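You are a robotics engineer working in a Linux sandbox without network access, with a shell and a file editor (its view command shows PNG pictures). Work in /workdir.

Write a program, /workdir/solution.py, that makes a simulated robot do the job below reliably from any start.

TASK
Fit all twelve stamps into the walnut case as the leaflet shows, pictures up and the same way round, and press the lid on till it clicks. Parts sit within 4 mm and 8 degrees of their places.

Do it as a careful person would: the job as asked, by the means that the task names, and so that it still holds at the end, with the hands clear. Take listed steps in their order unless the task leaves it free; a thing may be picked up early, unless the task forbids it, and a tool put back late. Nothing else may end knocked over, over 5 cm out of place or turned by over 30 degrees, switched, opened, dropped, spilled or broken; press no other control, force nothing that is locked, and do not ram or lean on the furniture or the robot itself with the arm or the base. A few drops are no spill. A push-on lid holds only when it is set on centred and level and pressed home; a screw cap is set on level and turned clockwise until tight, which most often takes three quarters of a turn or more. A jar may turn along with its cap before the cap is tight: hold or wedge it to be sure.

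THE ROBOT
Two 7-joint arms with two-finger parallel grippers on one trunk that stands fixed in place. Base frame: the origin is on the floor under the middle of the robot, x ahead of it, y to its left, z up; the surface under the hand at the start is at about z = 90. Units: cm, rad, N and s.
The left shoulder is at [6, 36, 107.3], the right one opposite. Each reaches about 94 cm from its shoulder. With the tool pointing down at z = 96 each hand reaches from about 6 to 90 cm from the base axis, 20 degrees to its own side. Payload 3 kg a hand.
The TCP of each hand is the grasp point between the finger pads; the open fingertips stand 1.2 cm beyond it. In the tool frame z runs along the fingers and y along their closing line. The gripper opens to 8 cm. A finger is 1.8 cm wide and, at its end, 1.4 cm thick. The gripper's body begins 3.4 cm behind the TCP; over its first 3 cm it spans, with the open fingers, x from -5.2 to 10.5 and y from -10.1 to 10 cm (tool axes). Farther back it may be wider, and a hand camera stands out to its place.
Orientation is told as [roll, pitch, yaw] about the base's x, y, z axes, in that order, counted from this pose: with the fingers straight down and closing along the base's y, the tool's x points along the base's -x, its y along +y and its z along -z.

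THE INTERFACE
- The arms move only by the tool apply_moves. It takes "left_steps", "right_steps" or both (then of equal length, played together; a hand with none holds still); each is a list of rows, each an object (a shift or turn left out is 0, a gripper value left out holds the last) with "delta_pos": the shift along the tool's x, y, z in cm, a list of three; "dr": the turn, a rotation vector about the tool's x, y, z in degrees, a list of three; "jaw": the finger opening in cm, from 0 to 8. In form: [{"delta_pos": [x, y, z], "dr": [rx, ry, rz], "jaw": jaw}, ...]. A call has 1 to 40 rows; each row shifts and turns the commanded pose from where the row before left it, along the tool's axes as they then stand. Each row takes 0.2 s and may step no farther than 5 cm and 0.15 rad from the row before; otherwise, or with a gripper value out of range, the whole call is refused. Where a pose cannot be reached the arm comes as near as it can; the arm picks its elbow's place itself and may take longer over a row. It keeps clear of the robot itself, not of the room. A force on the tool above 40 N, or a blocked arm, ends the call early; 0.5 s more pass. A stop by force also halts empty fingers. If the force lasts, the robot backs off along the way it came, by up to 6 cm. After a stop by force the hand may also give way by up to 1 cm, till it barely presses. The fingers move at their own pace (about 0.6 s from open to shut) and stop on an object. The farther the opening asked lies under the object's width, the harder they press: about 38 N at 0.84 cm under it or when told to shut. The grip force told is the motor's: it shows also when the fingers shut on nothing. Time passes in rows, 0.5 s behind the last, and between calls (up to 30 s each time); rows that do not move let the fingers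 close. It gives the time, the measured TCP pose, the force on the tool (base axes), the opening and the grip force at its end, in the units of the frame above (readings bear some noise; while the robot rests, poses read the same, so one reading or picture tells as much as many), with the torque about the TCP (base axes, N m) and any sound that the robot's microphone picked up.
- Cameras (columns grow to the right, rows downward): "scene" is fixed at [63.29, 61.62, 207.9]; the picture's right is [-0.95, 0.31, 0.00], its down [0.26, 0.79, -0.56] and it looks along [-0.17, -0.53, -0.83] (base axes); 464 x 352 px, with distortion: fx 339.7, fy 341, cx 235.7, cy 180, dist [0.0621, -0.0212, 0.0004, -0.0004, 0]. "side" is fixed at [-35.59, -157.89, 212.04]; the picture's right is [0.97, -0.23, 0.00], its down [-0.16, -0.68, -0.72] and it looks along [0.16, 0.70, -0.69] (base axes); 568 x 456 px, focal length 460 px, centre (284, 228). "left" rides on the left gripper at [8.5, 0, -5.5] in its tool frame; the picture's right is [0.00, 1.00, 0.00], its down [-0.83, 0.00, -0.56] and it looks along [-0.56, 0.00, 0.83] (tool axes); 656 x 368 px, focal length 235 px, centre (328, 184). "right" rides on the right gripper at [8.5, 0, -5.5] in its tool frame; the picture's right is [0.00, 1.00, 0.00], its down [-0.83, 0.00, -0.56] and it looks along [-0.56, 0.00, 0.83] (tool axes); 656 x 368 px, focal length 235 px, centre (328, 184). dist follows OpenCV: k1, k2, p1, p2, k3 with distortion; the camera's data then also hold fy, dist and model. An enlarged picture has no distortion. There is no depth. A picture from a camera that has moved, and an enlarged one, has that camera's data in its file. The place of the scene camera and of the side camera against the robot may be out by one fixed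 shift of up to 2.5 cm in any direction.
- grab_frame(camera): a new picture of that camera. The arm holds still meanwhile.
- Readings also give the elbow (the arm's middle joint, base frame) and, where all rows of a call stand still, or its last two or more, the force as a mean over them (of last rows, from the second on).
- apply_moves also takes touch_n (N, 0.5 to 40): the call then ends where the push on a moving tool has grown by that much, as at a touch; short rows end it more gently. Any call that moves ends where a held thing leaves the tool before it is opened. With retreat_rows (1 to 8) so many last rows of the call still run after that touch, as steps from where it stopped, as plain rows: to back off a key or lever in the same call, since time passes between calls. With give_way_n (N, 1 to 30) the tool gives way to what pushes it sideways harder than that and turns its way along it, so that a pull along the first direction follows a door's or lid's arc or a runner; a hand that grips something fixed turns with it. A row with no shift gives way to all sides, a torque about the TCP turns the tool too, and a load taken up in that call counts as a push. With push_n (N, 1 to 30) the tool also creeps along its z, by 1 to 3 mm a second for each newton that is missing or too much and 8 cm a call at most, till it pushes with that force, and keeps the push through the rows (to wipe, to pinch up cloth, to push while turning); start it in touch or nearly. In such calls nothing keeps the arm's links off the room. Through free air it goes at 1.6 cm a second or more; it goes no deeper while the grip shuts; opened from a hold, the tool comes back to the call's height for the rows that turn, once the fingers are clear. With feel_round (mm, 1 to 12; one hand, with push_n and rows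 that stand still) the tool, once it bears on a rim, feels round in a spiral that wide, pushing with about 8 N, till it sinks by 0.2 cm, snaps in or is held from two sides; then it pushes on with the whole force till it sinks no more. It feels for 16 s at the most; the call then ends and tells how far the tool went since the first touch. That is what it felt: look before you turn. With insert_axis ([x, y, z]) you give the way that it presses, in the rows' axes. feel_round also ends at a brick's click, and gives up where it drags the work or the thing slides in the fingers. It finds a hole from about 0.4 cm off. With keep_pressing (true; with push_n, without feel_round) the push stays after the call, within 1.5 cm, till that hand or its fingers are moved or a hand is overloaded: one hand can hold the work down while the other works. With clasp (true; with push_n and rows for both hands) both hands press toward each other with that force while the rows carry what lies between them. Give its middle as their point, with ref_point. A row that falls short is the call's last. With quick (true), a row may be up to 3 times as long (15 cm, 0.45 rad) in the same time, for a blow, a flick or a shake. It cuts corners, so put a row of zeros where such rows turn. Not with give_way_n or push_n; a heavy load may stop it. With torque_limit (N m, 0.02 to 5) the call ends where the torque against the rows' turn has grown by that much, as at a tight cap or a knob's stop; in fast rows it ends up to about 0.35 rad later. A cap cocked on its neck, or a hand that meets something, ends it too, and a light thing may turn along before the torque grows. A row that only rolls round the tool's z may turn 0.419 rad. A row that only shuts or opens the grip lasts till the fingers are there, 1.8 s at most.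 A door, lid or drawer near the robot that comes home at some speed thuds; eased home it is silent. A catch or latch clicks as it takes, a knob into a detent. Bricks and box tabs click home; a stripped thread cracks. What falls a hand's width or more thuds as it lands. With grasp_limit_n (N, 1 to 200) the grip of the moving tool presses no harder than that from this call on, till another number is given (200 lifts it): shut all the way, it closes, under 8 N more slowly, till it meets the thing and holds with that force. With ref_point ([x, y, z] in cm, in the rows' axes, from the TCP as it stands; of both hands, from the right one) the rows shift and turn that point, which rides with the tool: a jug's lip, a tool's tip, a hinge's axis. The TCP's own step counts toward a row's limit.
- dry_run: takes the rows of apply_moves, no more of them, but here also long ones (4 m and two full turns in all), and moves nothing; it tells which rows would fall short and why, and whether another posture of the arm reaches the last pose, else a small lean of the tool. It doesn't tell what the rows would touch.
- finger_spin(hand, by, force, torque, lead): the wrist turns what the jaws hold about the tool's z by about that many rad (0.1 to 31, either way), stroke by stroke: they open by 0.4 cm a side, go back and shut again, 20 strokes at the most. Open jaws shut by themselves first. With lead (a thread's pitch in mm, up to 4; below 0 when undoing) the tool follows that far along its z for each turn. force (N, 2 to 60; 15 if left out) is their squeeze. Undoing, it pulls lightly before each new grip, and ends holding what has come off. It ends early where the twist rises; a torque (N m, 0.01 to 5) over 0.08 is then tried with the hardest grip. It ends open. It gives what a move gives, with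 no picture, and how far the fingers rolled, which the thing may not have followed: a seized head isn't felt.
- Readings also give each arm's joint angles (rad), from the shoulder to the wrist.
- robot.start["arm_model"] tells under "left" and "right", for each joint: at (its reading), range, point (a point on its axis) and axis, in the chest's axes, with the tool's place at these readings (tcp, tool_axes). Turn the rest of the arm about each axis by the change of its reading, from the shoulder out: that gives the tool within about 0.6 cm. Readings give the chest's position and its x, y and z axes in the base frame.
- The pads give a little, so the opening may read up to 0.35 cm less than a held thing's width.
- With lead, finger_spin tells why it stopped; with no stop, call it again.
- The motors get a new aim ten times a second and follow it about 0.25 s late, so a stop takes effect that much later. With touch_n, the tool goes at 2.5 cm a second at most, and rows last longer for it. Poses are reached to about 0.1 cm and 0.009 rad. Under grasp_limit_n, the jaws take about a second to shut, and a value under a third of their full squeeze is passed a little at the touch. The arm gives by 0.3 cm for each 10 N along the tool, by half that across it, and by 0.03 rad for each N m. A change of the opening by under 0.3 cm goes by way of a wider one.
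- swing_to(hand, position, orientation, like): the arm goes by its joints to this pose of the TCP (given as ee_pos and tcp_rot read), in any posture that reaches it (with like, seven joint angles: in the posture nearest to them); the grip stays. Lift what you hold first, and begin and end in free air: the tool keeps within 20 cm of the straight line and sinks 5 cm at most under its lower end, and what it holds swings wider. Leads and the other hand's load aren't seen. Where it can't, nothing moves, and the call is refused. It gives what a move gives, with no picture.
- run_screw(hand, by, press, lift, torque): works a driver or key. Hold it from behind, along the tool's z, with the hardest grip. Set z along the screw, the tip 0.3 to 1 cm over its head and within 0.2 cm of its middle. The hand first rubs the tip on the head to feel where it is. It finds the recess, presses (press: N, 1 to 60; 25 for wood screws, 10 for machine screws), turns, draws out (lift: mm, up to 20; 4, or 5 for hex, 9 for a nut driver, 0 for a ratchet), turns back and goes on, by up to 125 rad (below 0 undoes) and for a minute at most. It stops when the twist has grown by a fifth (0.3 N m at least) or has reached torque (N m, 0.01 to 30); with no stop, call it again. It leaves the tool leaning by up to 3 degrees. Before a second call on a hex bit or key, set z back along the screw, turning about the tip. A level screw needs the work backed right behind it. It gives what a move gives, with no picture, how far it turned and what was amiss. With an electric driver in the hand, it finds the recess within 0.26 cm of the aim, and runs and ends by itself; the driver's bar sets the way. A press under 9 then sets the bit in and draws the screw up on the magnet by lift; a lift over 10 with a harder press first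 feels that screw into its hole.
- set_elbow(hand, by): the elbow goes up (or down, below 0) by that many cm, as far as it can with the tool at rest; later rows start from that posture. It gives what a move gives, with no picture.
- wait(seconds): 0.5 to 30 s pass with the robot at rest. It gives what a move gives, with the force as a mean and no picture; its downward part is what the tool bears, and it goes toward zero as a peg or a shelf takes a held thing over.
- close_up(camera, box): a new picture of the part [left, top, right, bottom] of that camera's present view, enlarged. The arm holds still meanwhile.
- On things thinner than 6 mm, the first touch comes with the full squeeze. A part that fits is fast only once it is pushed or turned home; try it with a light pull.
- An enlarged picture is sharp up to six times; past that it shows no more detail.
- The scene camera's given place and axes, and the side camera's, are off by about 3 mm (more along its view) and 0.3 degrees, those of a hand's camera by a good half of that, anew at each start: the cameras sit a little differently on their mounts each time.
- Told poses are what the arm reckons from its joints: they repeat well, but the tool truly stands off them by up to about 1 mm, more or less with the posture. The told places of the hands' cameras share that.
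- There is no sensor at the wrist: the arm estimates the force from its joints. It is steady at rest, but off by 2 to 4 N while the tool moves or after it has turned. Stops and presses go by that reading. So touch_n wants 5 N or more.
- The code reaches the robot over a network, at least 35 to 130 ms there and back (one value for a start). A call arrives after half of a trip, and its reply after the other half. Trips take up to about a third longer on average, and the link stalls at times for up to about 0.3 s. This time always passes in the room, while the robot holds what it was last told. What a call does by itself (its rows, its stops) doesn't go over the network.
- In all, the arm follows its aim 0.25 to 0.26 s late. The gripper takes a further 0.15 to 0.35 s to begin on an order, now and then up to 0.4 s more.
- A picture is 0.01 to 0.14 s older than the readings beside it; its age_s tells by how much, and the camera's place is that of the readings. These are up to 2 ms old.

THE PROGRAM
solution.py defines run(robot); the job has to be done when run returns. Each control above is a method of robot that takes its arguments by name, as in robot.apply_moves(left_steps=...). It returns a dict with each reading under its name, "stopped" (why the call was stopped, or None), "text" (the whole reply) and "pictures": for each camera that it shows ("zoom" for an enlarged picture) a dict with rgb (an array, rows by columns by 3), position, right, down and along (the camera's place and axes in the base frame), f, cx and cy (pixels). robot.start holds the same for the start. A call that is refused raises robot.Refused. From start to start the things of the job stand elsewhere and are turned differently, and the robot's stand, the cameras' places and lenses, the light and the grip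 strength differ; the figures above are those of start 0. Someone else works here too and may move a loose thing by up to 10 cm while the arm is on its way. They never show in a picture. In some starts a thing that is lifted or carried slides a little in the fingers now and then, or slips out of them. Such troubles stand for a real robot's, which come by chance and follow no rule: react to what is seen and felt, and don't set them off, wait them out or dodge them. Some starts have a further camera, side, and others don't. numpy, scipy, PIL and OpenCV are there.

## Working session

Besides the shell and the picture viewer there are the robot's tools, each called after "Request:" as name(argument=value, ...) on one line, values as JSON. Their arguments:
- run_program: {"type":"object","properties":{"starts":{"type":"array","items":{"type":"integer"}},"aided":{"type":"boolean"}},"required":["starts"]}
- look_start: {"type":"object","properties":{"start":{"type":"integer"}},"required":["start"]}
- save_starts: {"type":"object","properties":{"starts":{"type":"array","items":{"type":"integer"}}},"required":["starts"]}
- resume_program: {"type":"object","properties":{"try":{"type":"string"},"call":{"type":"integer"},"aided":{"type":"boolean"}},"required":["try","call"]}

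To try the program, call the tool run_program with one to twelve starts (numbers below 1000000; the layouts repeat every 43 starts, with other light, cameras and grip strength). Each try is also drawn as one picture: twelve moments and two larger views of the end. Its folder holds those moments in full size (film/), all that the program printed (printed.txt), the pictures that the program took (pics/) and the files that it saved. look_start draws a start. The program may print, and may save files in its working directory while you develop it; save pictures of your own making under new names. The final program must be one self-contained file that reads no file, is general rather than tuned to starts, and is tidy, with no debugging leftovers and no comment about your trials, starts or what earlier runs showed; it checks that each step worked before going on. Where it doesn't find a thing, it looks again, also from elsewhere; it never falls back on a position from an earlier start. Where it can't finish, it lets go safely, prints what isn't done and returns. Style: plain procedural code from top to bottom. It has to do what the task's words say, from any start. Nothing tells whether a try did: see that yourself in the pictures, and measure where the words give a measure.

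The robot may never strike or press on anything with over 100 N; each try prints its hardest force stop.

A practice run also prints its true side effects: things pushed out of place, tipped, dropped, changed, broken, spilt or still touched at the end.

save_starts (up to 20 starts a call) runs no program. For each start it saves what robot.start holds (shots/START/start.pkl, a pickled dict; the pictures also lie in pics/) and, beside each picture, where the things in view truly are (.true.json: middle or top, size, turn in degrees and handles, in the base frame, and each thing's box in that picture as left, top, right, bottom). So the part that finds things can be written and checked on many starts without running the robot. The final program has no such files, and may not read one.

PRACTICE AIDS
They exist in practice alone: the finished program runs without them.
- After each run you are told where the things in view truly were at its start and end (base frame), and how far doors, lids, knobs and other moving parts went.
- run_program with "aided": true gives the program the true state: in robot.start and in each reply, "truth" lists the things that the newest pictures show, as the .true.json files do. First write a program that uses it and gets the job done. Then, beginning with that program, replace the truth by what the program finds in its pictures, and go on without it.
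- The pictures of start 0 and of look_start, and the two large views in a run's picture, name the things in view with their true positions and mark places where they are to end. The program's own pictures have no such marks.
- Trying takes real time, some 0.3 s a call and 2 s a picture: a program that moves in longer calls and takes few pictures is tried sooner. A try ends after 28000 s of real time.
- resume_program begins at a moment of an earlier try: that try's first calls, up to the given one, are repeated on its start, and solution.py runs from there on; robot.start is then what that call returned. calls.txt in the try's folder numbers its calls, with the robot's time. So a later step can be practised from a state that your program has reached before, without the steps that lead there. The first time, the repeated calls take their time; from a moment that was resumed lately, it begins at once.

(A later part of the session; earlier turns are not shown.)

Request:
run_program(starts=[6,28,17,44,4,5], aided=true)

```text
start 6: the program ran to its end; ended at 299 s after 159 calls; force stops 0; side effects: none; picture: runs/022_start6/film.png
truly, at the start (base frame, cm): walnut stamp case middle [75.3, 15.5, 91.0], turned -87.0 degrees; house stamp middle [59.1, 0.8, 91.3], turned 69.0 degrees; bird stamp middle [61.3, 18.5, 91.3], turned -47.0 degrees; leaf stamp middle [93.5, 43.9, 91.3], turned 18.0 degrees; toadstool stamp middle [72.9, 33.2, 91.3], turned 94.0 degrees; cat stamp middle [77.8, 40.6, 91.3], turned -26.0 degrees; tree stamp middle [60.4, -23.1, 91.3], turned -128.0 degrees; heart stamp middle [66.7, 2.4, 91.3], turned 3.0 degrees; star stamp middle [75.7, -4.8, 91.3], turned -113.0 degrees; flower stamp middle [64.1, 26.2, 91.3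], turned 148.0 degrees; cup stamp middle [64.0, 44.7, 91.3], turned 90.0 degrees; apple stamp middle [57.0, 25.3, 91.3], turned -84.0 degrees; cloud stamp middle [61.2, 11.4, 91.3], turned -6.0 degrees; stamp case lid middle [75.3, -25.7, 92.2], turned -126.0 degrees
truly, at the end (base frame, cm): walnut stamp case middle [75.3, 15.5, 91.0], turned -87.0 degrees; house stamp middle [63.1, 42.7, 93.9], turned -126.0 degrees; bird stamp middle [61.3, 18.5, 91.3], turned -47.0 degrees; leaf stamp middle [93.5, 43.9, 91.3], turned 18.0 degrees; toadstool stamp middle [72.9, 33.2, 91.3], turned 94.0 degrees; cat stamp middle [77.8, 40.6, 91.3], turned -26.0 degrees; tree stamp middle [60.4, -23.1, 91.3], turned -128.0 degrees; heart stamp middle [66.7, 2.4, 91.3], turned 3.0 degrees; star stamp middle [75.7, -4.8, 91.3], turned -113.0 degrees; flower stamp middle [64.1, 26.2, 91.3], turned 148.0 degrees; cup stamp middle [64.0, 44.7, 91.3], turned 90.0 degrees; apple stamp middle [57.0, 25.3, 91.3], turned -84.0 degrees; cloud stamp middle [61.2, 11.4, 91.3], turned -6.0 degrees; stamp case lid middle [75.3, -25.7, 92.2], turned -126.0 degrees; ink refill middle [75.0, -59.0, 96.7], turned -90.0 degrees; trim ring middle [75.0, -53.0, 94.0], turned -90.0 degrees
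real 456 cpu 166 packed 0 159 Not done: the lid is off; not packed: house, leaf, cat, bird, tree, toadstool, apple, heart, flower, star, cup, cloud

start 28: the program ran to its end; ended at 1037 s after 606 calls; force stops 0; side effects: stamp fruit on the floor; picture: runs/022_start28/film.png
truly, at the start (base frame, cm): walnut stamp case middle [71.8, -19.9, 91.0], turned -90.0 degrees; house stamp middle [66.0, -35.3, 91.3], turned 91.0 degrees; bird stamp middle [79.1, -43.1, 91.3], turned -72.0 degrees; leaf stamp middle [83.3, 4.9, 91.3], turned -52.0 degrees; toadstool stamp middle [55.2, 1.7, 91.3], turned 162.0 degrees; cat stamp middle [70.3, 11.8, 91.3], turned -3.0 degrees; tree stamp middle [56.1, -17.9, 91.3], turned 67.0 degrees; heart stamp middle [54.2, -12.2, 91.3], turned -49.0 degrees; star stamp middle [69.4, -67.2, 91.3], turned -154.0 degrees; flower stamp middle [60.8, -9.2, 91.3], turned -10.0 degrees; cup stamp middle [71.6, -2.0, 91.3], turned -98.0 degrees; apple stamp middle [78.4, -7.2, 91.3], turned 173.0 degrees; cloud stamp middle [61.9, -2.1, 91.3], turned 111.0 degrees; stamp case lid middle [63.3, -51.5, 92.2], turned 96.0 degrees
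truly, at the end (base frame, cm): walnut stamp case middle [71.9, -19.8, 91.0], turned -90.0 degrees; house stamp middle [75.0, -14.8, 91.9], turned -90.0 degrees; bird stamp middle [75.0, -19.8, 91.9], turned -90.0 degrees; leaf stamp middle [76.0, -24.9, 91.9], turned -90.0 degrees; toadstool stamp middle [73.0, -23.0, 91.9], turned -91.0 degrees; cat stamp middle [73.1, -25.9, 91.9], turned -90.0 degrees; tree stamp middle [70.0, -12.8, 91.9], turned -90.0 degrees; heart stamp middle [53.9, -12.0, 91.3], turned -49.0 degrees; star stamp middle [69.4, -67.2, 91.3], turned -154.0 degrees; flower stamp middle [60.8, -9.2, 91.3], turned -10.0 degrees; cup stamp middle [71.7, -2.0, 91.3], turned -98.0 degrees; apple stamp middle [100.7, 62.8, 1.3], turned 46.0 degrees; cloud stamp middle [61.4, -1.9, 91.3], turned 106.0 degrees; stamp case lid middle [63.3, -51.5, 92.2], turned 96.0 degrees; pen barrel middle [70.0, -82.0, 95.5], turned -90.0 degrees; pen parts block middle [70.0, -88.0, 92.2], turned -90.0 degrees
truly, parts that move: left stock cupboard door turns from 0 (shut) to 108 (open) degrees: 0 at the start, 0 to 0 on the way, 0 at the end
real 1266 cpu 311 packed 6 605 Not done: the lid is off; not packed: apple, heart, flower, star, cup, cloud

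start 17: the program ran to its end; ended at 1075 s after 579 calls; force stops 0; side effects: stamp flower on the floor; picture: runs/022_start17/film.png
truly, at the start (base frame, cm): walnut stamp case middle [76.8, -5.0, 91.0], turned -85.0 degrees; house stamp middle [60.2, -18.9, 91.3], turned -67.0 degrees; bird stamp middle [68.4, -18.7, 91.3], turned -16.0 degrees; leaf stamp middle [77.6, 24.6, 91.3], turned -121.0 degrees; toadstool stamp middle [60.3, 21.4, 91.3], turned 75.0 degrees; cat stamp middle [75.5, 16.8, 91.3], turned 132.0 degrees; tree stamp middle [75.4, -26.9, 91.3], turned 32.0 degrees; heart stamp middle [75.7, -19.5, 91.3], turned 83.0 degrees; star stamp middle [86.3, -29.2, 91.3], turned -89.0 degrees; flower stamp middle [64.1, 4.0, 91.3], turned 145.0 degrees; cup stamp middle [71.6, 9.0, 91.3], turned 13.0 degrees; apple stamp middle [71.7, 27.0, 91.3], turned 102.0 degrees; cloud stamp middle [61.0, -4.2, 91.3], turned -179.0 degrees; stamp case lid middle [86.7, -41.6, 92.2], turned -162.0 degrees; leaflet middle [98.6, -2.4, 103.3], turned -81.0 degrees
truly, at the end (base frame, cm): walnut stamp case middle [77.2, -5.0, 91.0], turned -84.0 degrees; house stamp middle [79.8, 0.4, 91.9], turned -84.0 degrees; bird stamp middle [80.2, -4.6, 91.9], turned -85.0 degrees; leaf stamp middle [81.8, -9.6, 91.9], turned -84.0 degrees; toadstool stamp middle [78.6, -7.9, 91.9], turned -84.0 degrees; cat stamp middle [79.0, -10.9, 91.9], turned -84.0 degrees; tree stamp middle [74.6, 1.9, 91.9], turned -84.0 degrees; heart stamp middle [76.9, -0.9, 91.9], turned -83.0 degrees; star stamp middle [86.3, -29.2, 91.3], turned -89.0 degrees; flower stamp middle [42.8, 32.4, 1.3], turned -94.0 degrees; cup stamp middle [71.6, 9.0, 91.3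], turned 12.0 degrees; apple stamp middle [76.1, -11.1, 91.9], turned -84.0 degrees; cloud stamp middle [61.0, -4.2, 91.3], turned -179.0 degrees; stamp case lid middle [86.7, -41.6, 92.2], turned -162.0 degrees; pen barrel middle [75.0, -67.0, 95.5], turned -90.0 degrees; ink refill middle [75.0, -79.0, 96.7], turned -90.0 degrees
truly, parts that move: right stock cupboard door turns from 0 (shut) to 108 (open) degrees: 0 at the start, 0 to 0 on the way, 0 at the end; left stock cupboard door turns from 0 (shut) to 108 (open) degrees: 0 at the start, 0 to 0 on the way, 0 at the end
real 1208 cpu 254 packed 8 579 Not done: the lid is off; not packed: flower, star, cup, cloud

start 44: the program ran to its end; ended at 1057 s after 630 calls; force stops 0; side effects: none; picture: runs/022_start44/film.png
truly, at the start (base frame, cm): walnut stamp case middle [76.0, 8.7, 91.0], turned -77.0 degrees; house stamp middle [80.8, -8.7, 91.3], turned 71.0 degrees; bird stamp middle [64.4, 16.3, 91.3], turned 15.0 degrees; leaf stamp middle [72.2, 35.6, 91.3], turned 119.0 degrees; toadstool stamp middle [74.2, 42.5, 91.3], turned 125.0 degrees; cat stamp middle [70.0, 26.3, 91.3], turned 35.0 degrees; tree stamp middle [63.1, -29.0, 91.3], turned -164.0 degrees; heart stamp middle [73.6, -5.4, 91.3], turned -103.0 degrees; star stamp middle [95.7, -18.9, 91.3], turned -161.0 degrees; flower stamp middle [66.9, -15.2, 91.3], turned -17.0 degrees; cup stamp middle [84.0, 40.1, 91.3], turned 49.0 degrees; apple stamp middle [58.4, 15.5, 91.3], turned 119.0 degrees; cloud stamp middle [61.4, 22.5, 91.3], turned 37.0 degrees; stamp case lid middle [82.5, -36.6, 92.2], turned -63.0 degrees; leaflet middle [97.8, 10.6, 103.3], turned -89.0 degrees; pen barrel middle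 [75.0, -52.0, 95.5], turned -90.0 degrees
truly, at the end (base frame, cm): walnut stamp case middle [76.2, 8.8, 91.0], turned -76.0 degrees; house stamp middle [78.0, 14.4, 91.9], turned -76.0 degrees; bird stamp middle [79.1, 9.6, 91.9], turned -76.0 degrees; leaf stamp middle [81.4, 4.8, 91.9], turned -76.0 degrees; toadstool stamp middle [78.1, 6.0, 91.9], turned -76.0 degrees; cat stamp middle [78.8, 3.1, 91.9], turned -76.0 degrees; tree stamp middle [72.6, 15.1, 91.9], turned -75.0 degrees; heart stamp middle [85.1, 39.7, 93.9], turned -104.0 degrees; star stamp middle [95.7, -18.9, 91.3], turned -161.0 degrees; flower stamp middle [66.9, -15.2, 91.3], turned -17.0 degrees; cup stamp middle [84.0, 40.1, 91.3], turned 49.0 degrees; apple stamp middle [76.0, 2.4, 91.9], turned -76.0 degrees; cloud stamp middle [61.4, 22.5, 91.3], turned 37.0 degrees; stamp case lid middle [82.5, -36.6, 92.2], turned -63.0 degrees; ink refill middle [75.0, -64.0, 96.7], turned -90.0 degrees; trim ring middle [75.0, -58.0, 94.0], turned -90.0 degrees
real 1302 cpu 297 packed 7 630 Not done: the lid is off; not packed: heart, flower, star, cup, cloud

start 4: the program ran to its end; ended at 394 s after 199 calls; force stops 0; side effects: none; picture: runs/022_start4/film.png
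truly, at the start (base frame, cm): walnut stamp case middle [77.0, -5.8, 91.0], turned -81.0 degrees; house stamp middle [66.0, -29.7, 91.3], turned 122.0 degrees; bird stamp middle [64.1, -13.9, 91.3], turned -90.0 degrees; leaf stamp middle [92.4, 23.6, 91.3], turned -129.0 degrees; toadstool stamp middle [60.4, 9.0, 91.3], turned 45.0 degrees; cat stamp middle [70.6, 9.8, 91.3], turned -130.0 degrees; tree stamp middle [75.0, -28.1, 91.3], turned -139.0 degrees; heart stamp middle [61.4, -5.1, 91.3], turned 1.0 degrees; star stamp middle [84.0, -32.9, 91.3], turned 22.0 degrees; flower stamp middle [62.2, -20.4, 91.3], turned 121.0 degrees; cup stamp middle [61.4, 16.5, 91.3], turned 137.0 degrees; apple stamp middle [64.4, -0.1, 91.3], turned 103.0 degrees; cloud stamp middle [68.8, 23.2, 91.3], turned -44.0 degrees; stamp case lid middle [67.2, -47.8, 92.2], turned 114.0 degrees
truly, at the end (base frame, cm): walnut stamp case middle [77.0, -5.7, 91.0], turned -81.0 degrees; house stamp middle [79.2, -0.2, 91.9], turned -81.0 degrees; bird stamp middle [64.1, -13.9, 91.3], turned -90.0 degrees; leaf stamp middle [86.8, -46.2, 91.0], turned -84.0 degrees; toadstool stamp middle [58.6, 8.6, 91.3], turned 15.0 degrees; cat stamp middle [70.6, 9.8, 91.3], turned -130.0 degrees; tree stamp middle [75.0, -28.1, 91.3], turned -139.0 degrees; heart stamp middle [61.4, -5.1, 91.3], turned 1.0 degrees; star stamp middle [84.0, -32.9, 91.3], turned 22.0 degrees; flower stamp middle [62.2, -20.4, 91.3], turned 121.0 degrees; cup stamp middle [61.4, 16.5, 91.3], turned 137.0 degrees; apple stamp middle [64.4, -0.1, 91.3], turned 103.0 degrees; cloud stamp middle [68.8, 23.2, 91.3], turned -44.0 degrees; stamp case lid middle [67.2, -47.8, 92.2], turned 114.0 degrees; pen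 barrel middle [75.0, -67.0, 95.5], turned -90.0 degrees; ink refill middle [75.0, -79.0, 96.7], turned -90.0 degrees
truly, parts that move: right stock cupboard door turns from 0 (shut) to 108 (open) degrees: 0 at the start, 0 to 0 on the way, 0 at the end; left stock cupboard door turns from 0 (shut) to 108 (open) degrees: 0 at the start, 0 to 0 on the way, 0 at the end
real 525 cpu 150 packed 1 199 Not done: the lid is off; not packed: leaf, cat, bird, tree, toadstool, apple, heart, flower, star, cup, cloud

start 5: the program ran to its end; ended at 1131 s after 634 calls; force stops 0; side effects: none; picture: runs/022_start5/film.png
truly, at the start (base frame, cm): walnut stamp case middle [75.6, 1.4, 91.0], turned -88.0 degrees; house stamp middle [64.8, 6.4, 91.3], turned -82.0 degrees; bird stamp middle [83.6, -31.3, 91.3], turned -176.0 degrees; leaf stamp middle [62.6, 31.1, 91.3], turned 150.0 degrees; toadstool stamp middle [57.6, 18.3, 91.3], turned -126.0 degrees; cat stamp middle [65.2, 24.2, 91.3], turned 71.0 degrees; tree stamp middle [86.3, -1.7, 91.3], turned -180.0 degrees; heart stamp middle [63.9, -14.2, 91.3], turned 5.0 degrees; star stamp middle [66.8, -18.7, 91.3], turned -160.0 degrees; flower stamp middle [75.1, -11.5, 91.3], turned 176.0 degrees; cup stamp middle [62.0, -4.5, 91.3], turned -106.0 degrees; apple stamp middle [76.5, 18.3, 91.3], turned 91.0 degrees; cloud stamp middle [65.0, 16.1, 91.3], turned -134.0 degrees; stamp case lid middle [72.7, -45.4, 92.2], turned 108.0 degrees
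truly, at the end (base frame, cm): walnut stamp case middle [75.7, 1.4, 91.0], turned -88.0 degrees; house stamp middle [78.6, 6.6, 91.9], turned -88.0 degrees; bird stamp middle [78.7, 1.6, 91.9], turned -88.0 degrees; leaf stamp middle [80.0, -3.5, 91.9], turned -88.0 degrees; toadstool stamp middle [76.9, -1.6, 91.9], turned -88.0 degrees; cat stamp middle [77.1, -4.7, 91.9], turned -88.0 degrees; tree stamp middle [73.5, 8.3, 91.9], turned -88.0 degrees; heart stamp middle [63.9, -14.2, 91.3], turned 5.0 degrees; star stamp middle [66.8, -18.7, 91.3], turned -160.0 degrees; flower stamp middle [75.3, -11.5, 91.3], turned 175.0 degrees; cup stamp middle [62.0, -4.5, 91.3], turned -106.0 degrees; apple stamp middle [77.0, 7.4, 94.5], turned -42.0 degrees; cloud stamp middle [64.9, 16.0, 91.3], turned -133.0 degrees; stamp case lid middle [72.7, -45.4, 92.2], turned 108.0 degrees; trim ring middle [75.0, -68.0, 94.0], turned -90.0 degrees; pen barrel middle [75.0, -62.0, 95.5], turned -90.0 degrees
truly, parts that move: left stock cupboard door turns from 0 (shut) to 108 (open) degrees: 0 at the start, 0 to 0 on the way, 0 at the end
real 1328 cpu 361 packed 5 634 Not done: the lid is off; not packed: house, apple, heart, flower, star, cup, cloud
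```

```bash
cd /workdir; ls; ls dev dev/src; wc -l dev/src/*
```

```text
dev
pics
runs
shots
solution.py
start0
summ.py
dev:
A.pkl
base.py
build.sh
d
data.py
drops.pkl
ds.py
e1.py
ed.py
final.py
gen.py
keep
mont.py
p
prim.pkl
prim.py
q.py
rec.py
sab.py
sol.py
soldev.py
src
surveys.pkl
t1.py
t10.py
t11.py
t12.py
t2.py
t3.py
t4.py
t5.py
t6.py
t7.py
t8.py
t9.py
tex.py
tex2.py
top.py
v.py

dev/src:
00_head.py
10_geom.py
20_models.py
30_vision.py
40_motion.py
50_find.py
60_carry.py
70_pack.py
80_lid.py
90_run.py
  118 dev/src/00_head.py
  111 dev/src/10_geom.py
  190 dev/src/20_models.py
  204 dev/src/30_vision.py
  175 dev/src/40_motion.py
  195 dev/src/50_find.py
  202 dev/src/60_carry.py
  178 dev/src/70_pack.py
   63 dev/src/80_lid.py
   32 dev/src/90_run.py
 1468 total
```

```bash
cd /workdir/dev; cat src/00_head.py src/10_geom.py src/20_models.py; cat build.sh d p
```

```text
"""Fit the twelve stamps into the walnut case as the leaflet shows, then press the lid on.

Lengths are in cm and angles in rad. A pose is a 4x4 matrix, in the base frame unless
its name says otherwise. A box is a pair of its middle's pose and its half sizes.
"""
from types import SimpleNamespace

import cv2
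import numpy as np
from scipy import fft, ndimage
from scipy.spatial.transform import Rotation

# ---------------------------------------------------------------- the stamp set

# The leaflet, in the order of its steps: each stamp's middle in the case and its cell.
# The case's x runs to the right of the pictures and its y toward their tops.
LEAFLET = {
    "house": ((-5, 3), (6, 4)), "leaf": ((5, 4), (6, 2)),
    "cat": ((6, 1), (4, 4)), "bird": ((0, 3), (4, 4)),
    "tree": ((-7, -2), (2, 6)), "toadstool": ((3, 1), (2, 4)),
    "apple": ((6, -2), (4, 2)), "heart": ((-4, 0), (4, 2)),
    "flower": ((-4, -3), (4, 4)), "star": ((0, 0), (4, 2)),
    "cup": ((1, -3), (6, 4)), "cloud": ((6, -4), (4, 2)),
}
# How far each stamp is nudged from its middle, up to its neighbours, to leave the play to those after it.
SNUG = {
    "house": (-0.08, 0.08), "leaf": (0.08, 0.08), "cat": (0.08, 0.16), "bird": (-0.16, 0.08),
    "tree": (-0.08, 0.06), "toadstool": (0.16, 0.16), "apple": (0.08, 0.24), "heart": (-0.16, 0.16),
    "flower": (-0.16, 0.1), "star": (0.0, 0.16), "cup": (-0.24, 0.1), "cloud": (-0.08, 0.08),
}
COLOURS = {
    "house": (110, 34, 25), "leaf": (45, 72, 33), "cat": (128, 101, 22), "bird": (34, 53, 88),
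    "tree": (28, 82, 73), "toadstool": (69, 44, 22), "apple": (76, 74, 67), "heart": (141, 83, 87),
    "flower": (136, 73, 17), "star": (68, 45, 83), "cloud": (29, 28, 25), "cup": (138, 129, 109),
    "cream": (150, 141, 114), "dark": (38, 33, 26), "red": (97, 29, 20), "rose": (138, 91, 80),
    "slate": (69, 64, 53), "sky": (91, 101, 114), "amber": (133, 85, 31), "peach": (147, 112, 73),
    "sage": (91, 106, 75), "green": (52, 66, 33), "gold": (128, 104, 40), "rubber": (30, 28, 25),
    "walnut": (56, 38, 26), "maple": (126, 102, 64), "felt": (122, 114, 96), "counter": (116, 90, 52),
    "dim maple": (84, 65, 38), "foam": (82, 77, 64), "salmon": (135, 62, 42), "anything": (0, 0, 255),
}
LAMPLIGHT = (150, 144, 125)
# The print on each stamp, in tenths of a mm: ellipses (x, y, rx, ry) and polygons.
# Narrow stamps repeat it once in every 2 cm, and all have a bar under it.
PRINTS = {
    "house": [("cream", [-78, 34, 78, 34, 78, -96, -78, -96]),
              ("rose", [0, 125, 104, 27, -104, 27]),
              ("slate", [-52, -4, -13, -4, -13, -44, -52, -44]),
              ("slate", [12, -23, 52, -23, 52, -96, 12, -96])],
    "leaf": [("cream", [-13, 46, -10, 17, -34, -4, -37, 20]),
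             ("cream", [75, 71, 78, 42, 54, 22, 51, 46]),
             ("cream", [-12, 5, 18, -1, 31, -27, -2, -17]),
             ("cream", [32, 17, 63, 12, 75, -13, 42, -5]),
             ("sage", [31, 58, 34, 30, 11, 9, 7, 33]),
             ("sage", [-56, -9, -26, -14, -13, -39, -46, -31])],
    "cat": [("red", [-59, 146, -17, 104, -65, 74]), ("red", [59, 146, 17, 104, 65, 74]),
            ("red", [60, -80, 105, -57, 105, -4, 127, -4, 127, -70, 70, -98]),
            ("dark", [0, -44, 71, 72]), ("dark", [0, 54, 68, 57])],
    "bird": [("sky", [-150, 61, -55, 17, -72, -35, -118, -23]),
             ("cream", [0, -11, 88, 66]), ("cream", [62, 54, 50, 50]),
             ("sky", [-16, -8, 47, 29]), ("amber", [103, 68, 149, 51, 103, 38])],
    "tree": [("cream", [0, 64, 30, 7, -30, 7]), ("cream", [0, 38, 42, -19, -42, -19]),
             ("cream", [0, 13, 53, -45, -53, -45])],
    "toadstool": [("cream", [15, -5, 20, -55, -20, -55, -15, -5]),
                  ("cream", [56, -7, -56, -7, -49, 21, -30, 43, 0, 52, 30, 43, 49, 21])],
    "apple": [("cream", [0, -3, 45, 44]), ("green", [9, 65, 42, 65, 25, 38, 1, 36])],
    "heart": [("cream", [-16, -52, -23, -34, -50, 11, -53, 36, -39, 54, -18, 58, -1, 48,
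                         7, 31, 21, 42, 46, 42, 63, 15, 48, -12, -1, -41])],
    "flower": [("cream", [-50, 66, 56, 56]), ("cream", [33, 78, 56, 56]), ("cream", [69, 3, 56, 56]),
               ("cream", [11, -54, 56, 56]), ("cream", [-64, -17, 56, 56]), ("peach", [0, 15, 31, 31])],
    "star": [("cream", [-11, 71, 15, 35, 58, 37, 32, 2, 46, -38, 5, -24, -30, -52, -27, -8,
                        -64, 17, -23, 29])],
    "cloud": [("cream", [0, 13, 36, 33]), ("cream", [-35, -3, 26, 24]),
              ("cream", [35, -3, 26, 24]), ("cream", [0, -10, 22, 21])],
    "cup": [("dark", [78, 2, 41, 39]), ("cup", [78, 2, 30, 29]),
            ("dark", [-78, 58, 78, 58, 54, -65, -54, -65]),
            ("red", [0, 60, 78, 21]), ("slate", [0, -73, 103, 16])],
}
STAMP_HEIGHT, STAMP_PLAY = 2.6, 0.08
# The layers under a stamp's block, each with its colour and its thickness, and how far they stand back.
STAMP_LAYERS, LAYER_INSET = [("red", 0.2), ("foam", 0.3)], 0.08

CASE_HALF, INSIDE_HALF = np.array([8.8, 5.8]), np.array([8.04, 5.04])
FLOOR_HEIGHT, SHOULDER_HEIGHT, RIM_HEIGHT = 0.58, 1.36, 2.0
# The edges that run round the case: how far out from the inside, how high, the way across
# (outward, upward), the two colours, and the outward slopes of view that show the edge.
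CASE_RINGS = [(-0.01, 0.58, (1, 1), "felt", "walnut", (-9, -0.15)),
              (0.01, 1.36, (0, 1), "walnut", "dim maple", (-9, -0.3)),
              (0.02, 1.96, (1, 1), "dim maple", "maple", (-9, -0.3)),
              (0.02, 1.96, (1, 0), "felt", "maple", (0.05, 9)),
              (0.36, 1.93, (1, 0), "maple", "walnut", (-0.45, 0.15)),
              (0.35, 1.96, (1, 0), "maple", "dim maple", (0.15, 9)),
              (0.36, 1.37, (1, -1), "dim maple", "walnut", (0.15, 9)),
              (0.78, 1.30, (1, 1), "walnut", "counter", (-0.45, 0.0))]
LID_HEIGHT, KNOB_HEIGHT, KNOB_RADIUS = 2.3, 2.0, 1.1
# The lid's gold sprigs are the leaf's print: each one's place and its size and turn, as complex numbers.
LID_SPRIGS = [(-6.32 + 2.98j, 1.48 + 0.03j), (-3.46 + 2.76j, -1.70 - 0.51j), (-3.96 - 0.24j, -0.12 + 1.71j),
              (-6.08 + 0.06j, 1.25 - 0.41j), (-6.38 - 2.84j, -0.60 - 1.21j), (-3.45 - 2.99j, -1.40 + 0.60j)]
LEAFLET_HALF_WIDTH, LEAFLET_LENGTH, LEAFLET_SLOPE = 21.0, 30.0, 1.08

# ---------------------------------------------------------------- the robot

COUNTER_Z = 90.0
UP = np.array([0.0, 0.0, 1.0])
SIDE = {"left": 1, "right": -1}
SHOULDER, ARM_LENGTH, WRIST_OFFSET, HAND_LENGTH = np.array([6, 36, 107.3]), 71.9, 8.8, 20.7
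PLAIN_POSTURE = [0, 0.4, 0, 1.8, 0, 0.8, -0.8]
FINGERS_DOWN = np.diag([-1.0, 1.0, -1.0])
CAMERA_MOUNT = np.array([[0, -0.8277, -0.5611, 8.5], [1, 0, 0, 0], [0, -0.5611, 0.8277, -5.4], [0, 0, 0, 1]])
CAMERA_DOWN = 0.595  # the hand's lean at which its camera looks straight down
# The outline of an open finger's black tip, in tenths of a mm on a plane before the hand's camera.
TIP_OUTLINE, TIP_DEPTH = [381, 266, 486, 264, 555, 389, 488, 505, 401, 501, 382, 413, 366, 394, 356, 344], 9.5


# How unsure a pose is, along and about its axes: of a thing that lies flat, that may not, or that has fallen.
LYING = np.array([0.5, 0.5, 0.08, 0.004, 0.004, 0.15])
ASKEW = np.array([0.5, 0.5, 0.6, 0.2, 0.2, 0.15])
FALLEN = np.array([2.0, 2.0, 2.0, 0.2, 0.2, 0.2])
CARRY_Z = COUNTER_Z + 5.0

# ---------------------------------------------------------------- geometry

def make_pose(position, rotation=None):
    pose = np.eye(4)
    pose[:3, 3] = position
    if rotation is not None:
        pose[:3, :3] = rotation
    return pose


def level_pose(position, yaw):
    c, s = np.cos(yaw), np.sin(yaw)
    return make_pose(position, [[c, -s, 0], [s, c, 0], [0, 0, 1]])


def nudge(change):
    """The pose for a shift and a rotation vector, six numbers in all."""
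    return make_pose(change[:3], Rotation.from_rotvec(change[3:]).as_matrix())


def shifted(pose, by):
    return make_pose(by) @ pose


def raised(pose, by):
    return shifted(pose, (0, 0, by))


def inverse(pose):
    return make_pose(-pose[:3, :3].T @ pose[:3, 3], pose[:3, :3].T)


def carry(pose, points):
    return np.asarray(points, float) @ pose[:3, :3].T + pose[:3, 3]


def yaw_of(pose):
    return np.arctan2(-pose[0, 1], pose[1, 1])


def levelled(pose):
    return level_pose(pose[:3, 3], yaw_of(pose))


def tilt_of(pose):
    return np.arccos(np.clip(pose[2, 2], -1, 1))


def is_upright(pose):
    return pose[2, 2] > 0.7


def turn_of(pose):
    return Rotation.from_matrix(pose[:3, :3]).magnitude()


def wrap(angle, period=2 * np.pi):
    return (angle + period / 2) % period - period / 2


def unit(vectors):
    return vectors / (np.linalg.norm(vectors, axis=-1, keepdims=True) + 1e-12)


def grid(*axes):
    """All combinations of the axes' values, one to a row."""
    return np.stack(np.meshgrid(*axes, indexing="ij"), -1).reshape(-1, len(axes)).astype(float)


def make_box(pose, low, high):
    low, high = np.array(low, float), np.array(high, float)
    return pose @ make_pose((low + high) / 2), abs(high - low) / 2


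def carry_boxes(pose, boxes):
    return [(pose @ middle, half) for middle, half in boxes]


def swollen(boxes, margin):
    return [(pose, half + margin) for pose, half in boxes]


def lowest(boxes):
    return min(pose[2, 3] - abs(pose[2, :3]) @ half for pose, half in boxes)


def clearance(boxes, others):
    """The least gap between two sets of boxes; below 0 where they overlap."""
    if not others:
        return np.inf
    (a, a_half), (b, b_half) = [map(np.array, zip(*group)) for group in (boxes, others)]
    own, their = np.broadcast_arrays(a[:, None, :3, :3].swapaxes(2, 3), b[None, :, :3, :3].swapaxes(2, 3))
    crossed = np.cross(own[:, :, :, None], their[:, :, None]).reshape(len(a), len(b), 9, 3)
    axes = np.concatenate([own, their, unit(crossed + 1e-6)], 2).swapaxes(2, 3)
    apart = abs((a[:, None, None, :3, 3] - b[None, :, None, :3, 3]) @ axes)
    widths = a_half[:, None, None] @ abs(own @ axes) + b_half[None, :, None] @ abs(their @ axes)
    return (apart - widths).max(3).min()


def hidden(eye, points, boxes):
    """Which points have a box between them and the eye."""
    blocked = np.zeros(len(points), bool)
    for pose, half in boxes:
        start = carry(inverse(pose), eye)
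        way = (points - eye) @ pose[:3, :3] + 1e-9
        a, b = (-half - start) / way, (half - start) / way
        enter, leave = np.minimum(a, b).max(1), np.maximum(a, b).min(1)
        blocked |= (enter < leave) & (enter < 0.995) & (leave > 0)
    return blocked



# ---------------------------------------------------------------- models of the things
# A model has colour edges and the solid boxes that may hide them. Each edge is seven triples:
# a point, the directions along and across the edge, two directions from both of which it
# shows, and the colours behind and ahead of it.

def polygon(numbers):
    values = np.array(numbers, float) / 100
    if len(values) > 4:
        return values.reshape(-1, 2)
    angles = np.linspace(0, 2 * np.pi, 40, endpoint=False)
    return values[:2] + np.c_[np.cos(angles), np.sin(angles)] * values[2:]


def rectangle(half):
    return np.array([[1, 1], [-1, 1], [-1, -1], [1, -1]]) * np.asarray(half, float)


def walk(corners, z, spacing):
    """Evenly spaced points round a level polygon, its direction and its right-hand normal at each."""
    corners = np.c_[corners, np.full(len(corners), z)]
    legs = np.roll(corners, -1, 0) - corners
    ends = np.r_[0, np.cumsum(np.linalg.norm(legs, axis=1))]
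    marks = np.arange(spacing / 2, ends[-1], spacing)
    leg = np.searchsorted(ends, marks) - 1
    along = unit(legs)[leg]
    return corners[leg] + along * (marks - ends[leg])[:, None], along, np.cross(along, UP)


def stack_edges(*parts):
    return np.stack(np.broadcast_arrays(*parts), 1).astype(float)


def carry_edges(pose, edges):
    return np.concatenate([carry(pose, edges[:, :1]), edges[:, 1:5] @ pose[:3, :3].T, edges[:, 5:]], 1)


def paint(shapes, half, ground):
    """A face's picture, with 100 pixels to the cm."""
    size = np.round(200 * half).astype(int) + 1
    face = np.full((size[1], size[0], 3), COLOURS[ground], np.uint8)
    for colour, corners in shapes:
        cv2.fillPoly(face, [np.round((corners + half) * 100).astype(np.int32)], COLOURS[colour])
    return face


def printed_edges(shapes, half, ground, spacing):
    face, edges = paint(shapes, half, ground), []
    for _, corners in shapes:
        points, along, across = walk(corners, 0, spacing)
        sides = [face[tuple(np.round(((points + d * across)[:, :2] + half) * 100).astype(int).T[::-1])]
                 for d in (-0.025, 0.025)]
        clear = np.linalg.norm(tone(sides[0]) - tone(sides[1]), axis=1) > 0.45
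        edges.append(stack_edges(points, along, across, UP, UP, *sides)[clear])
    return np.vstack(edges)


def make_template(shapes, half, face_z, origin, yaws=(-np.pi, np.pi), by_stripes=False):
    """What a search looks for: a face at its height over the counter, turned between two yaws.

    `origin` is the thing's pose in the face's frame.
    """
    pitch = 0.14 if by_stripes else 0.22
    face = cv2.resize(paint(shapes, half + 2, "counter"), None, fx=0.1, fy=0.1, interpolation=cv2.INTER_AREA)
    return {"looks": looks(cv2.GaussianBlur(face, (0, 0), 5.5 * pitch), 0.1, COLOURS["cream"], by_stripes),
            "by_stripes": by_stripes, "pitch": pitch, "half": half, "face_z": face_z, "origin": origin,
            "yaws": np.arange(*yaws, 0.5 / np.linalg.norm(half))}


def stamp_half(name):
    return (np.array(LEAFLET[name][1]) - STAMP_PLAY) / 2


def print_of(name):
    half = stamp_half(name)
    count = max(LEAFLET[name][1]) // 2 if min(half) < 1 else 1
    stride = 2 * half / count * (half == half.max())
    bar = rectangle((0.8 * half[0], 0.09)) + (0, 0.2 - half[1])
    shapes = [("dark" if name in ("cat", "cup") else "cream", bar)]
    for k in np.arange(count) - (count - 1) / 2:
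        shapes += [(colour, polygon(numbers) + k * stride) for colour, numbers in PRINTS[name]]
    return shapes


def stamp_model(name):
    """A stamp's picture, with the origin in the middle of its top."""
    half, shapes = stamp_half(name), print_of(name)
    return {"edges": printed_edges(shapes, half, name, 0.09), "solids": [],
            "template": make_template([(name, rectangle(half + 0.2)), *shapes], half - 0.1,
                                      STAMP_HEIGHT, np.eye(4))}


def block_model(name):
    """A stamp from any side: the outlines of its faces and the layers under its block.

    Its templates are the top, the underside and two sides.
    """
    edges, templates, (middle, half) = [], [], shape_of(name)[0]
    for tilt, turn in ((0, 0), (2, 0), (1, 0), (1, 1), (1, 2), (1, 3)):
        axes = level_pose(0, turn * np.pi / 2) @ nudge([0, 0, 0, tilt * np.pi / 2, 0, 0])
        x, y, z = half @ abs(axes[:3, :3]) - 0.02
        face, shapes, base = middle @ axes @ make_pose((0, 0, z)), [], -y
        for colour, thickness in STAMP_LAYERS if tilt == 1 else []:
            shapes.append((colour, rectangle((x - LAYER_INSET, thickness / 2)) + (0, base + thickness / 2)))
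            base += thickness
        shapes.append((name, rectangle((x, (y - base) / 2)) + (0, (y + base) / 2)))
        if tilt == 2:
            shapes = [("red", rectangle((x - LAYER_INSET, y - LAYER_INSET)))]
        own = printed_edges(shapes, np.array([x, y]) + 0.1, "anything", 0.12)
        own[own[:, 0, 1] < base - 0.01, 0, 2] = -LAYER_INSET
        edges.append(carry_edges(face, own))
        shapes += [("salmon" if tilt else colour, corners) for colour, corners in print_of(name) if tilt != 1]
        margin = 0.25 if tilt else -0.1
        templates.append(make_template(shapes, np.array([x, y]) + margin, 2 * z, inverse(face), by_stripes=True))
    return {"edges": np.vstack(edges), "solids": [], "templates": templates[:4]}


def lid_model():
    """The lid, with the origin in the middle of its top, under the knob."""
    leaves = [polygon(numbers) @ (1, 1j) for _, numbers in PRINTS["leaf"]]
    leaves = [side * (place + leaf * turn) for place, turn in LID_SPRIGS for side in (1, -1) for leaf in leaves]
    shapes = [("gold", np.c_[leaf.real, leaf.imag]) for leaf in leaves]
    return {"edges": printed_edges(shapes, CASE_HALF, "walnut", 0.2), "solids": shape_of("lid")[1:],
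            "template": make_template([("walnut", rectangle(CASE_HALF)), *shapes], CASE_HALF + 0.4,
                                      LID_HEIGHT, np.eye(4), (-np.pi, 0))}


def case_model():
    """The empty case, with the origin in the middle of its underside."""
    edges = []
    for beyond, z, (outward, upward), behind, ahead, (least, most) in CASE_RINGS:
        points, along, out = walk(rectangle(INSIDE_HALF + beyond), z, 0.3)
        ring = stack_edges(points, along, out * outward + UP * upward, out - least * UP, most * UP - out,
                           COLOURS[behind], COLOURS[ahead])
        edges.append(ring[(abs(points[:, :2]) < INSIDE_HALF - 0.5).any(1)])
    shapes = [("walnut", rectangle(CASE_HALF)), ("felt", rectangle(INSIDE_HALF - 0.15))]
    return {"edges": np.vstack(edges), "solids": swollen(shape_of("case")[1:], -0.37),
            "template": make_template(shapes, CASE_HALF + 0.8, 0.7, make_pose(-0.7 * UP), (-np.pi, 0))}


def leaflet_model():
    """The leaflet's white lower margin, with the origin in the middle of the edge that it stands on."""
    margin = [("felt", rectangle((LEAFLET_HALF_WIDTH, 2)) + (0, 2))]
    return {"template": make_template(margin, np.array([LEAFLET_HALF_WIDTH + 3, 2]), 0, np.eye(4), (-2.1, -1.05))}


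def fingertip_model():
    """Both open fingertips, in the camera's frame."""
    edges = []
    for side in (1, -1):
        points, along, across = walk(polygon(TIP_OUTLINE) * (side, 1), TIP_DEPTH, 0.08)
        edges.append(stack_edges(points, along, side * across, -UP, -UP, COLOURS["rubber"], (100, 88, 66)))
    return {"edges": np.vstack(edges), "solids": []}


def shape_of(name):
    """The boxes that a thing fills, in its own frame."""
    if name == "leaflet":
        slope = nudge([0, 0, 0, LEAFLET_SLOPE, 0, 0])
        return [make_box(slope, (-LEAFLET_HALF_WIDTH - 0.6, 0, -17), (LEAFLET_HALF_WIDTH + 0.6, LEAFLET_LENGTH, 0.5))]
    if name == "lid":
        parts = [((*-CASE_HALF, -LID_HEIGHT), (*CASE_HALF, 0)),
                 ((-KNOB_RADIUS, -KNOB_RADIUS, 0), (KNOB_RADIUS, KNOB_RADIUS, KNOB_HEIGHT))]
    elif name == "case":
        (x, y), (inner_x, inner_y) = CASE_HALF, INSIDE_HALF
        parts = [((-x, -y, 0), (x, y, FLOOR_HEIGHT))]
        parts += [((side * inner_x, -y, 0), (side * x, y, RIM_HEIGHT)) for side in (1, -1)]
        parts += [((-x, side * inner_y, 0), (x, side * y, RIM_HEIGHT)) for side in (1, -1)]
    else:
        parts = [((*-stamp_half(name), -STAMP_HEIGHT), (*stamp_half(name), 0))]
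    return [make_box(np.eye(4), low, high) for low, high in parts]


COUNTER = make_box(np.eye(4), (40, -120, 80), (120, 80, COUNTER_Z))


def finger_boxes(hand_pose, opening, margin=0.0):
    boxes = []
    for side in (-1, 1):
        for x, inner, outer, top, tip in ((0.92, 0.0, 1.45, -0.9, 1.25), (1.1, 0.6, 2.7, -4.6, -0.7)):
            boxes.append(make_box(hand_pose, (-x - margin, side * (opening / 2 + inner - margin), top),
                                  (x + margin, side * (opening / 2 + outer + margin), tip + margin)))
    return boxes


def hand_boxes(hand_pose, opening):
    """The fingers, the gripper's body and the camera on its stalk."""
    return [*finger_boxes(hand_pose, opening), make_box(hand_pose, (-3.2, -10.3, -11), (3.2, 10.3, -3.6)),
            make_box(hand_pose, (-5.2, -5.2, -25), (5.2, 5.2, -6)), make_box(hand_pose, (0, -2, -9), (11, 2, -3.9))]
#!/bin/bash
# sol.py: all sources with DEV lines; dev build (with recorder) goes to solution.py with "dev", the clean one with "final"
cd /workdir/dev; cat src/*.py > sol.py
grep -v '# DEV$' sol.py > final.py
cat sol.py rec.py > soldev.py
[ "$1" = dev ] && cp soldev.py ../solution.py
[ "$1" = final ] && cp final.py ../solution.py
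python3 -m pyflakes final.py 2>/dev/null; python3 -c "import final"
[ "$1" = sab ] && cat soldev.py sab.py > ../solution.py; true
#!/bin/bash
sed -E 's/([0-9]\.[0-9]{2})[0-9]+/\1/g; s/  +/ /g; s/-?0\. /0 /g; s/([ [(-])0\./\1./g; s/ \]/]/g; s/\[ /[/g' /workdir/runs/$1/dev.txt
#!/bin/bash
cd /workdir/dev; PYTHONPATH=$PYTHONPATH:/workdir/dev python3 "$@"
```

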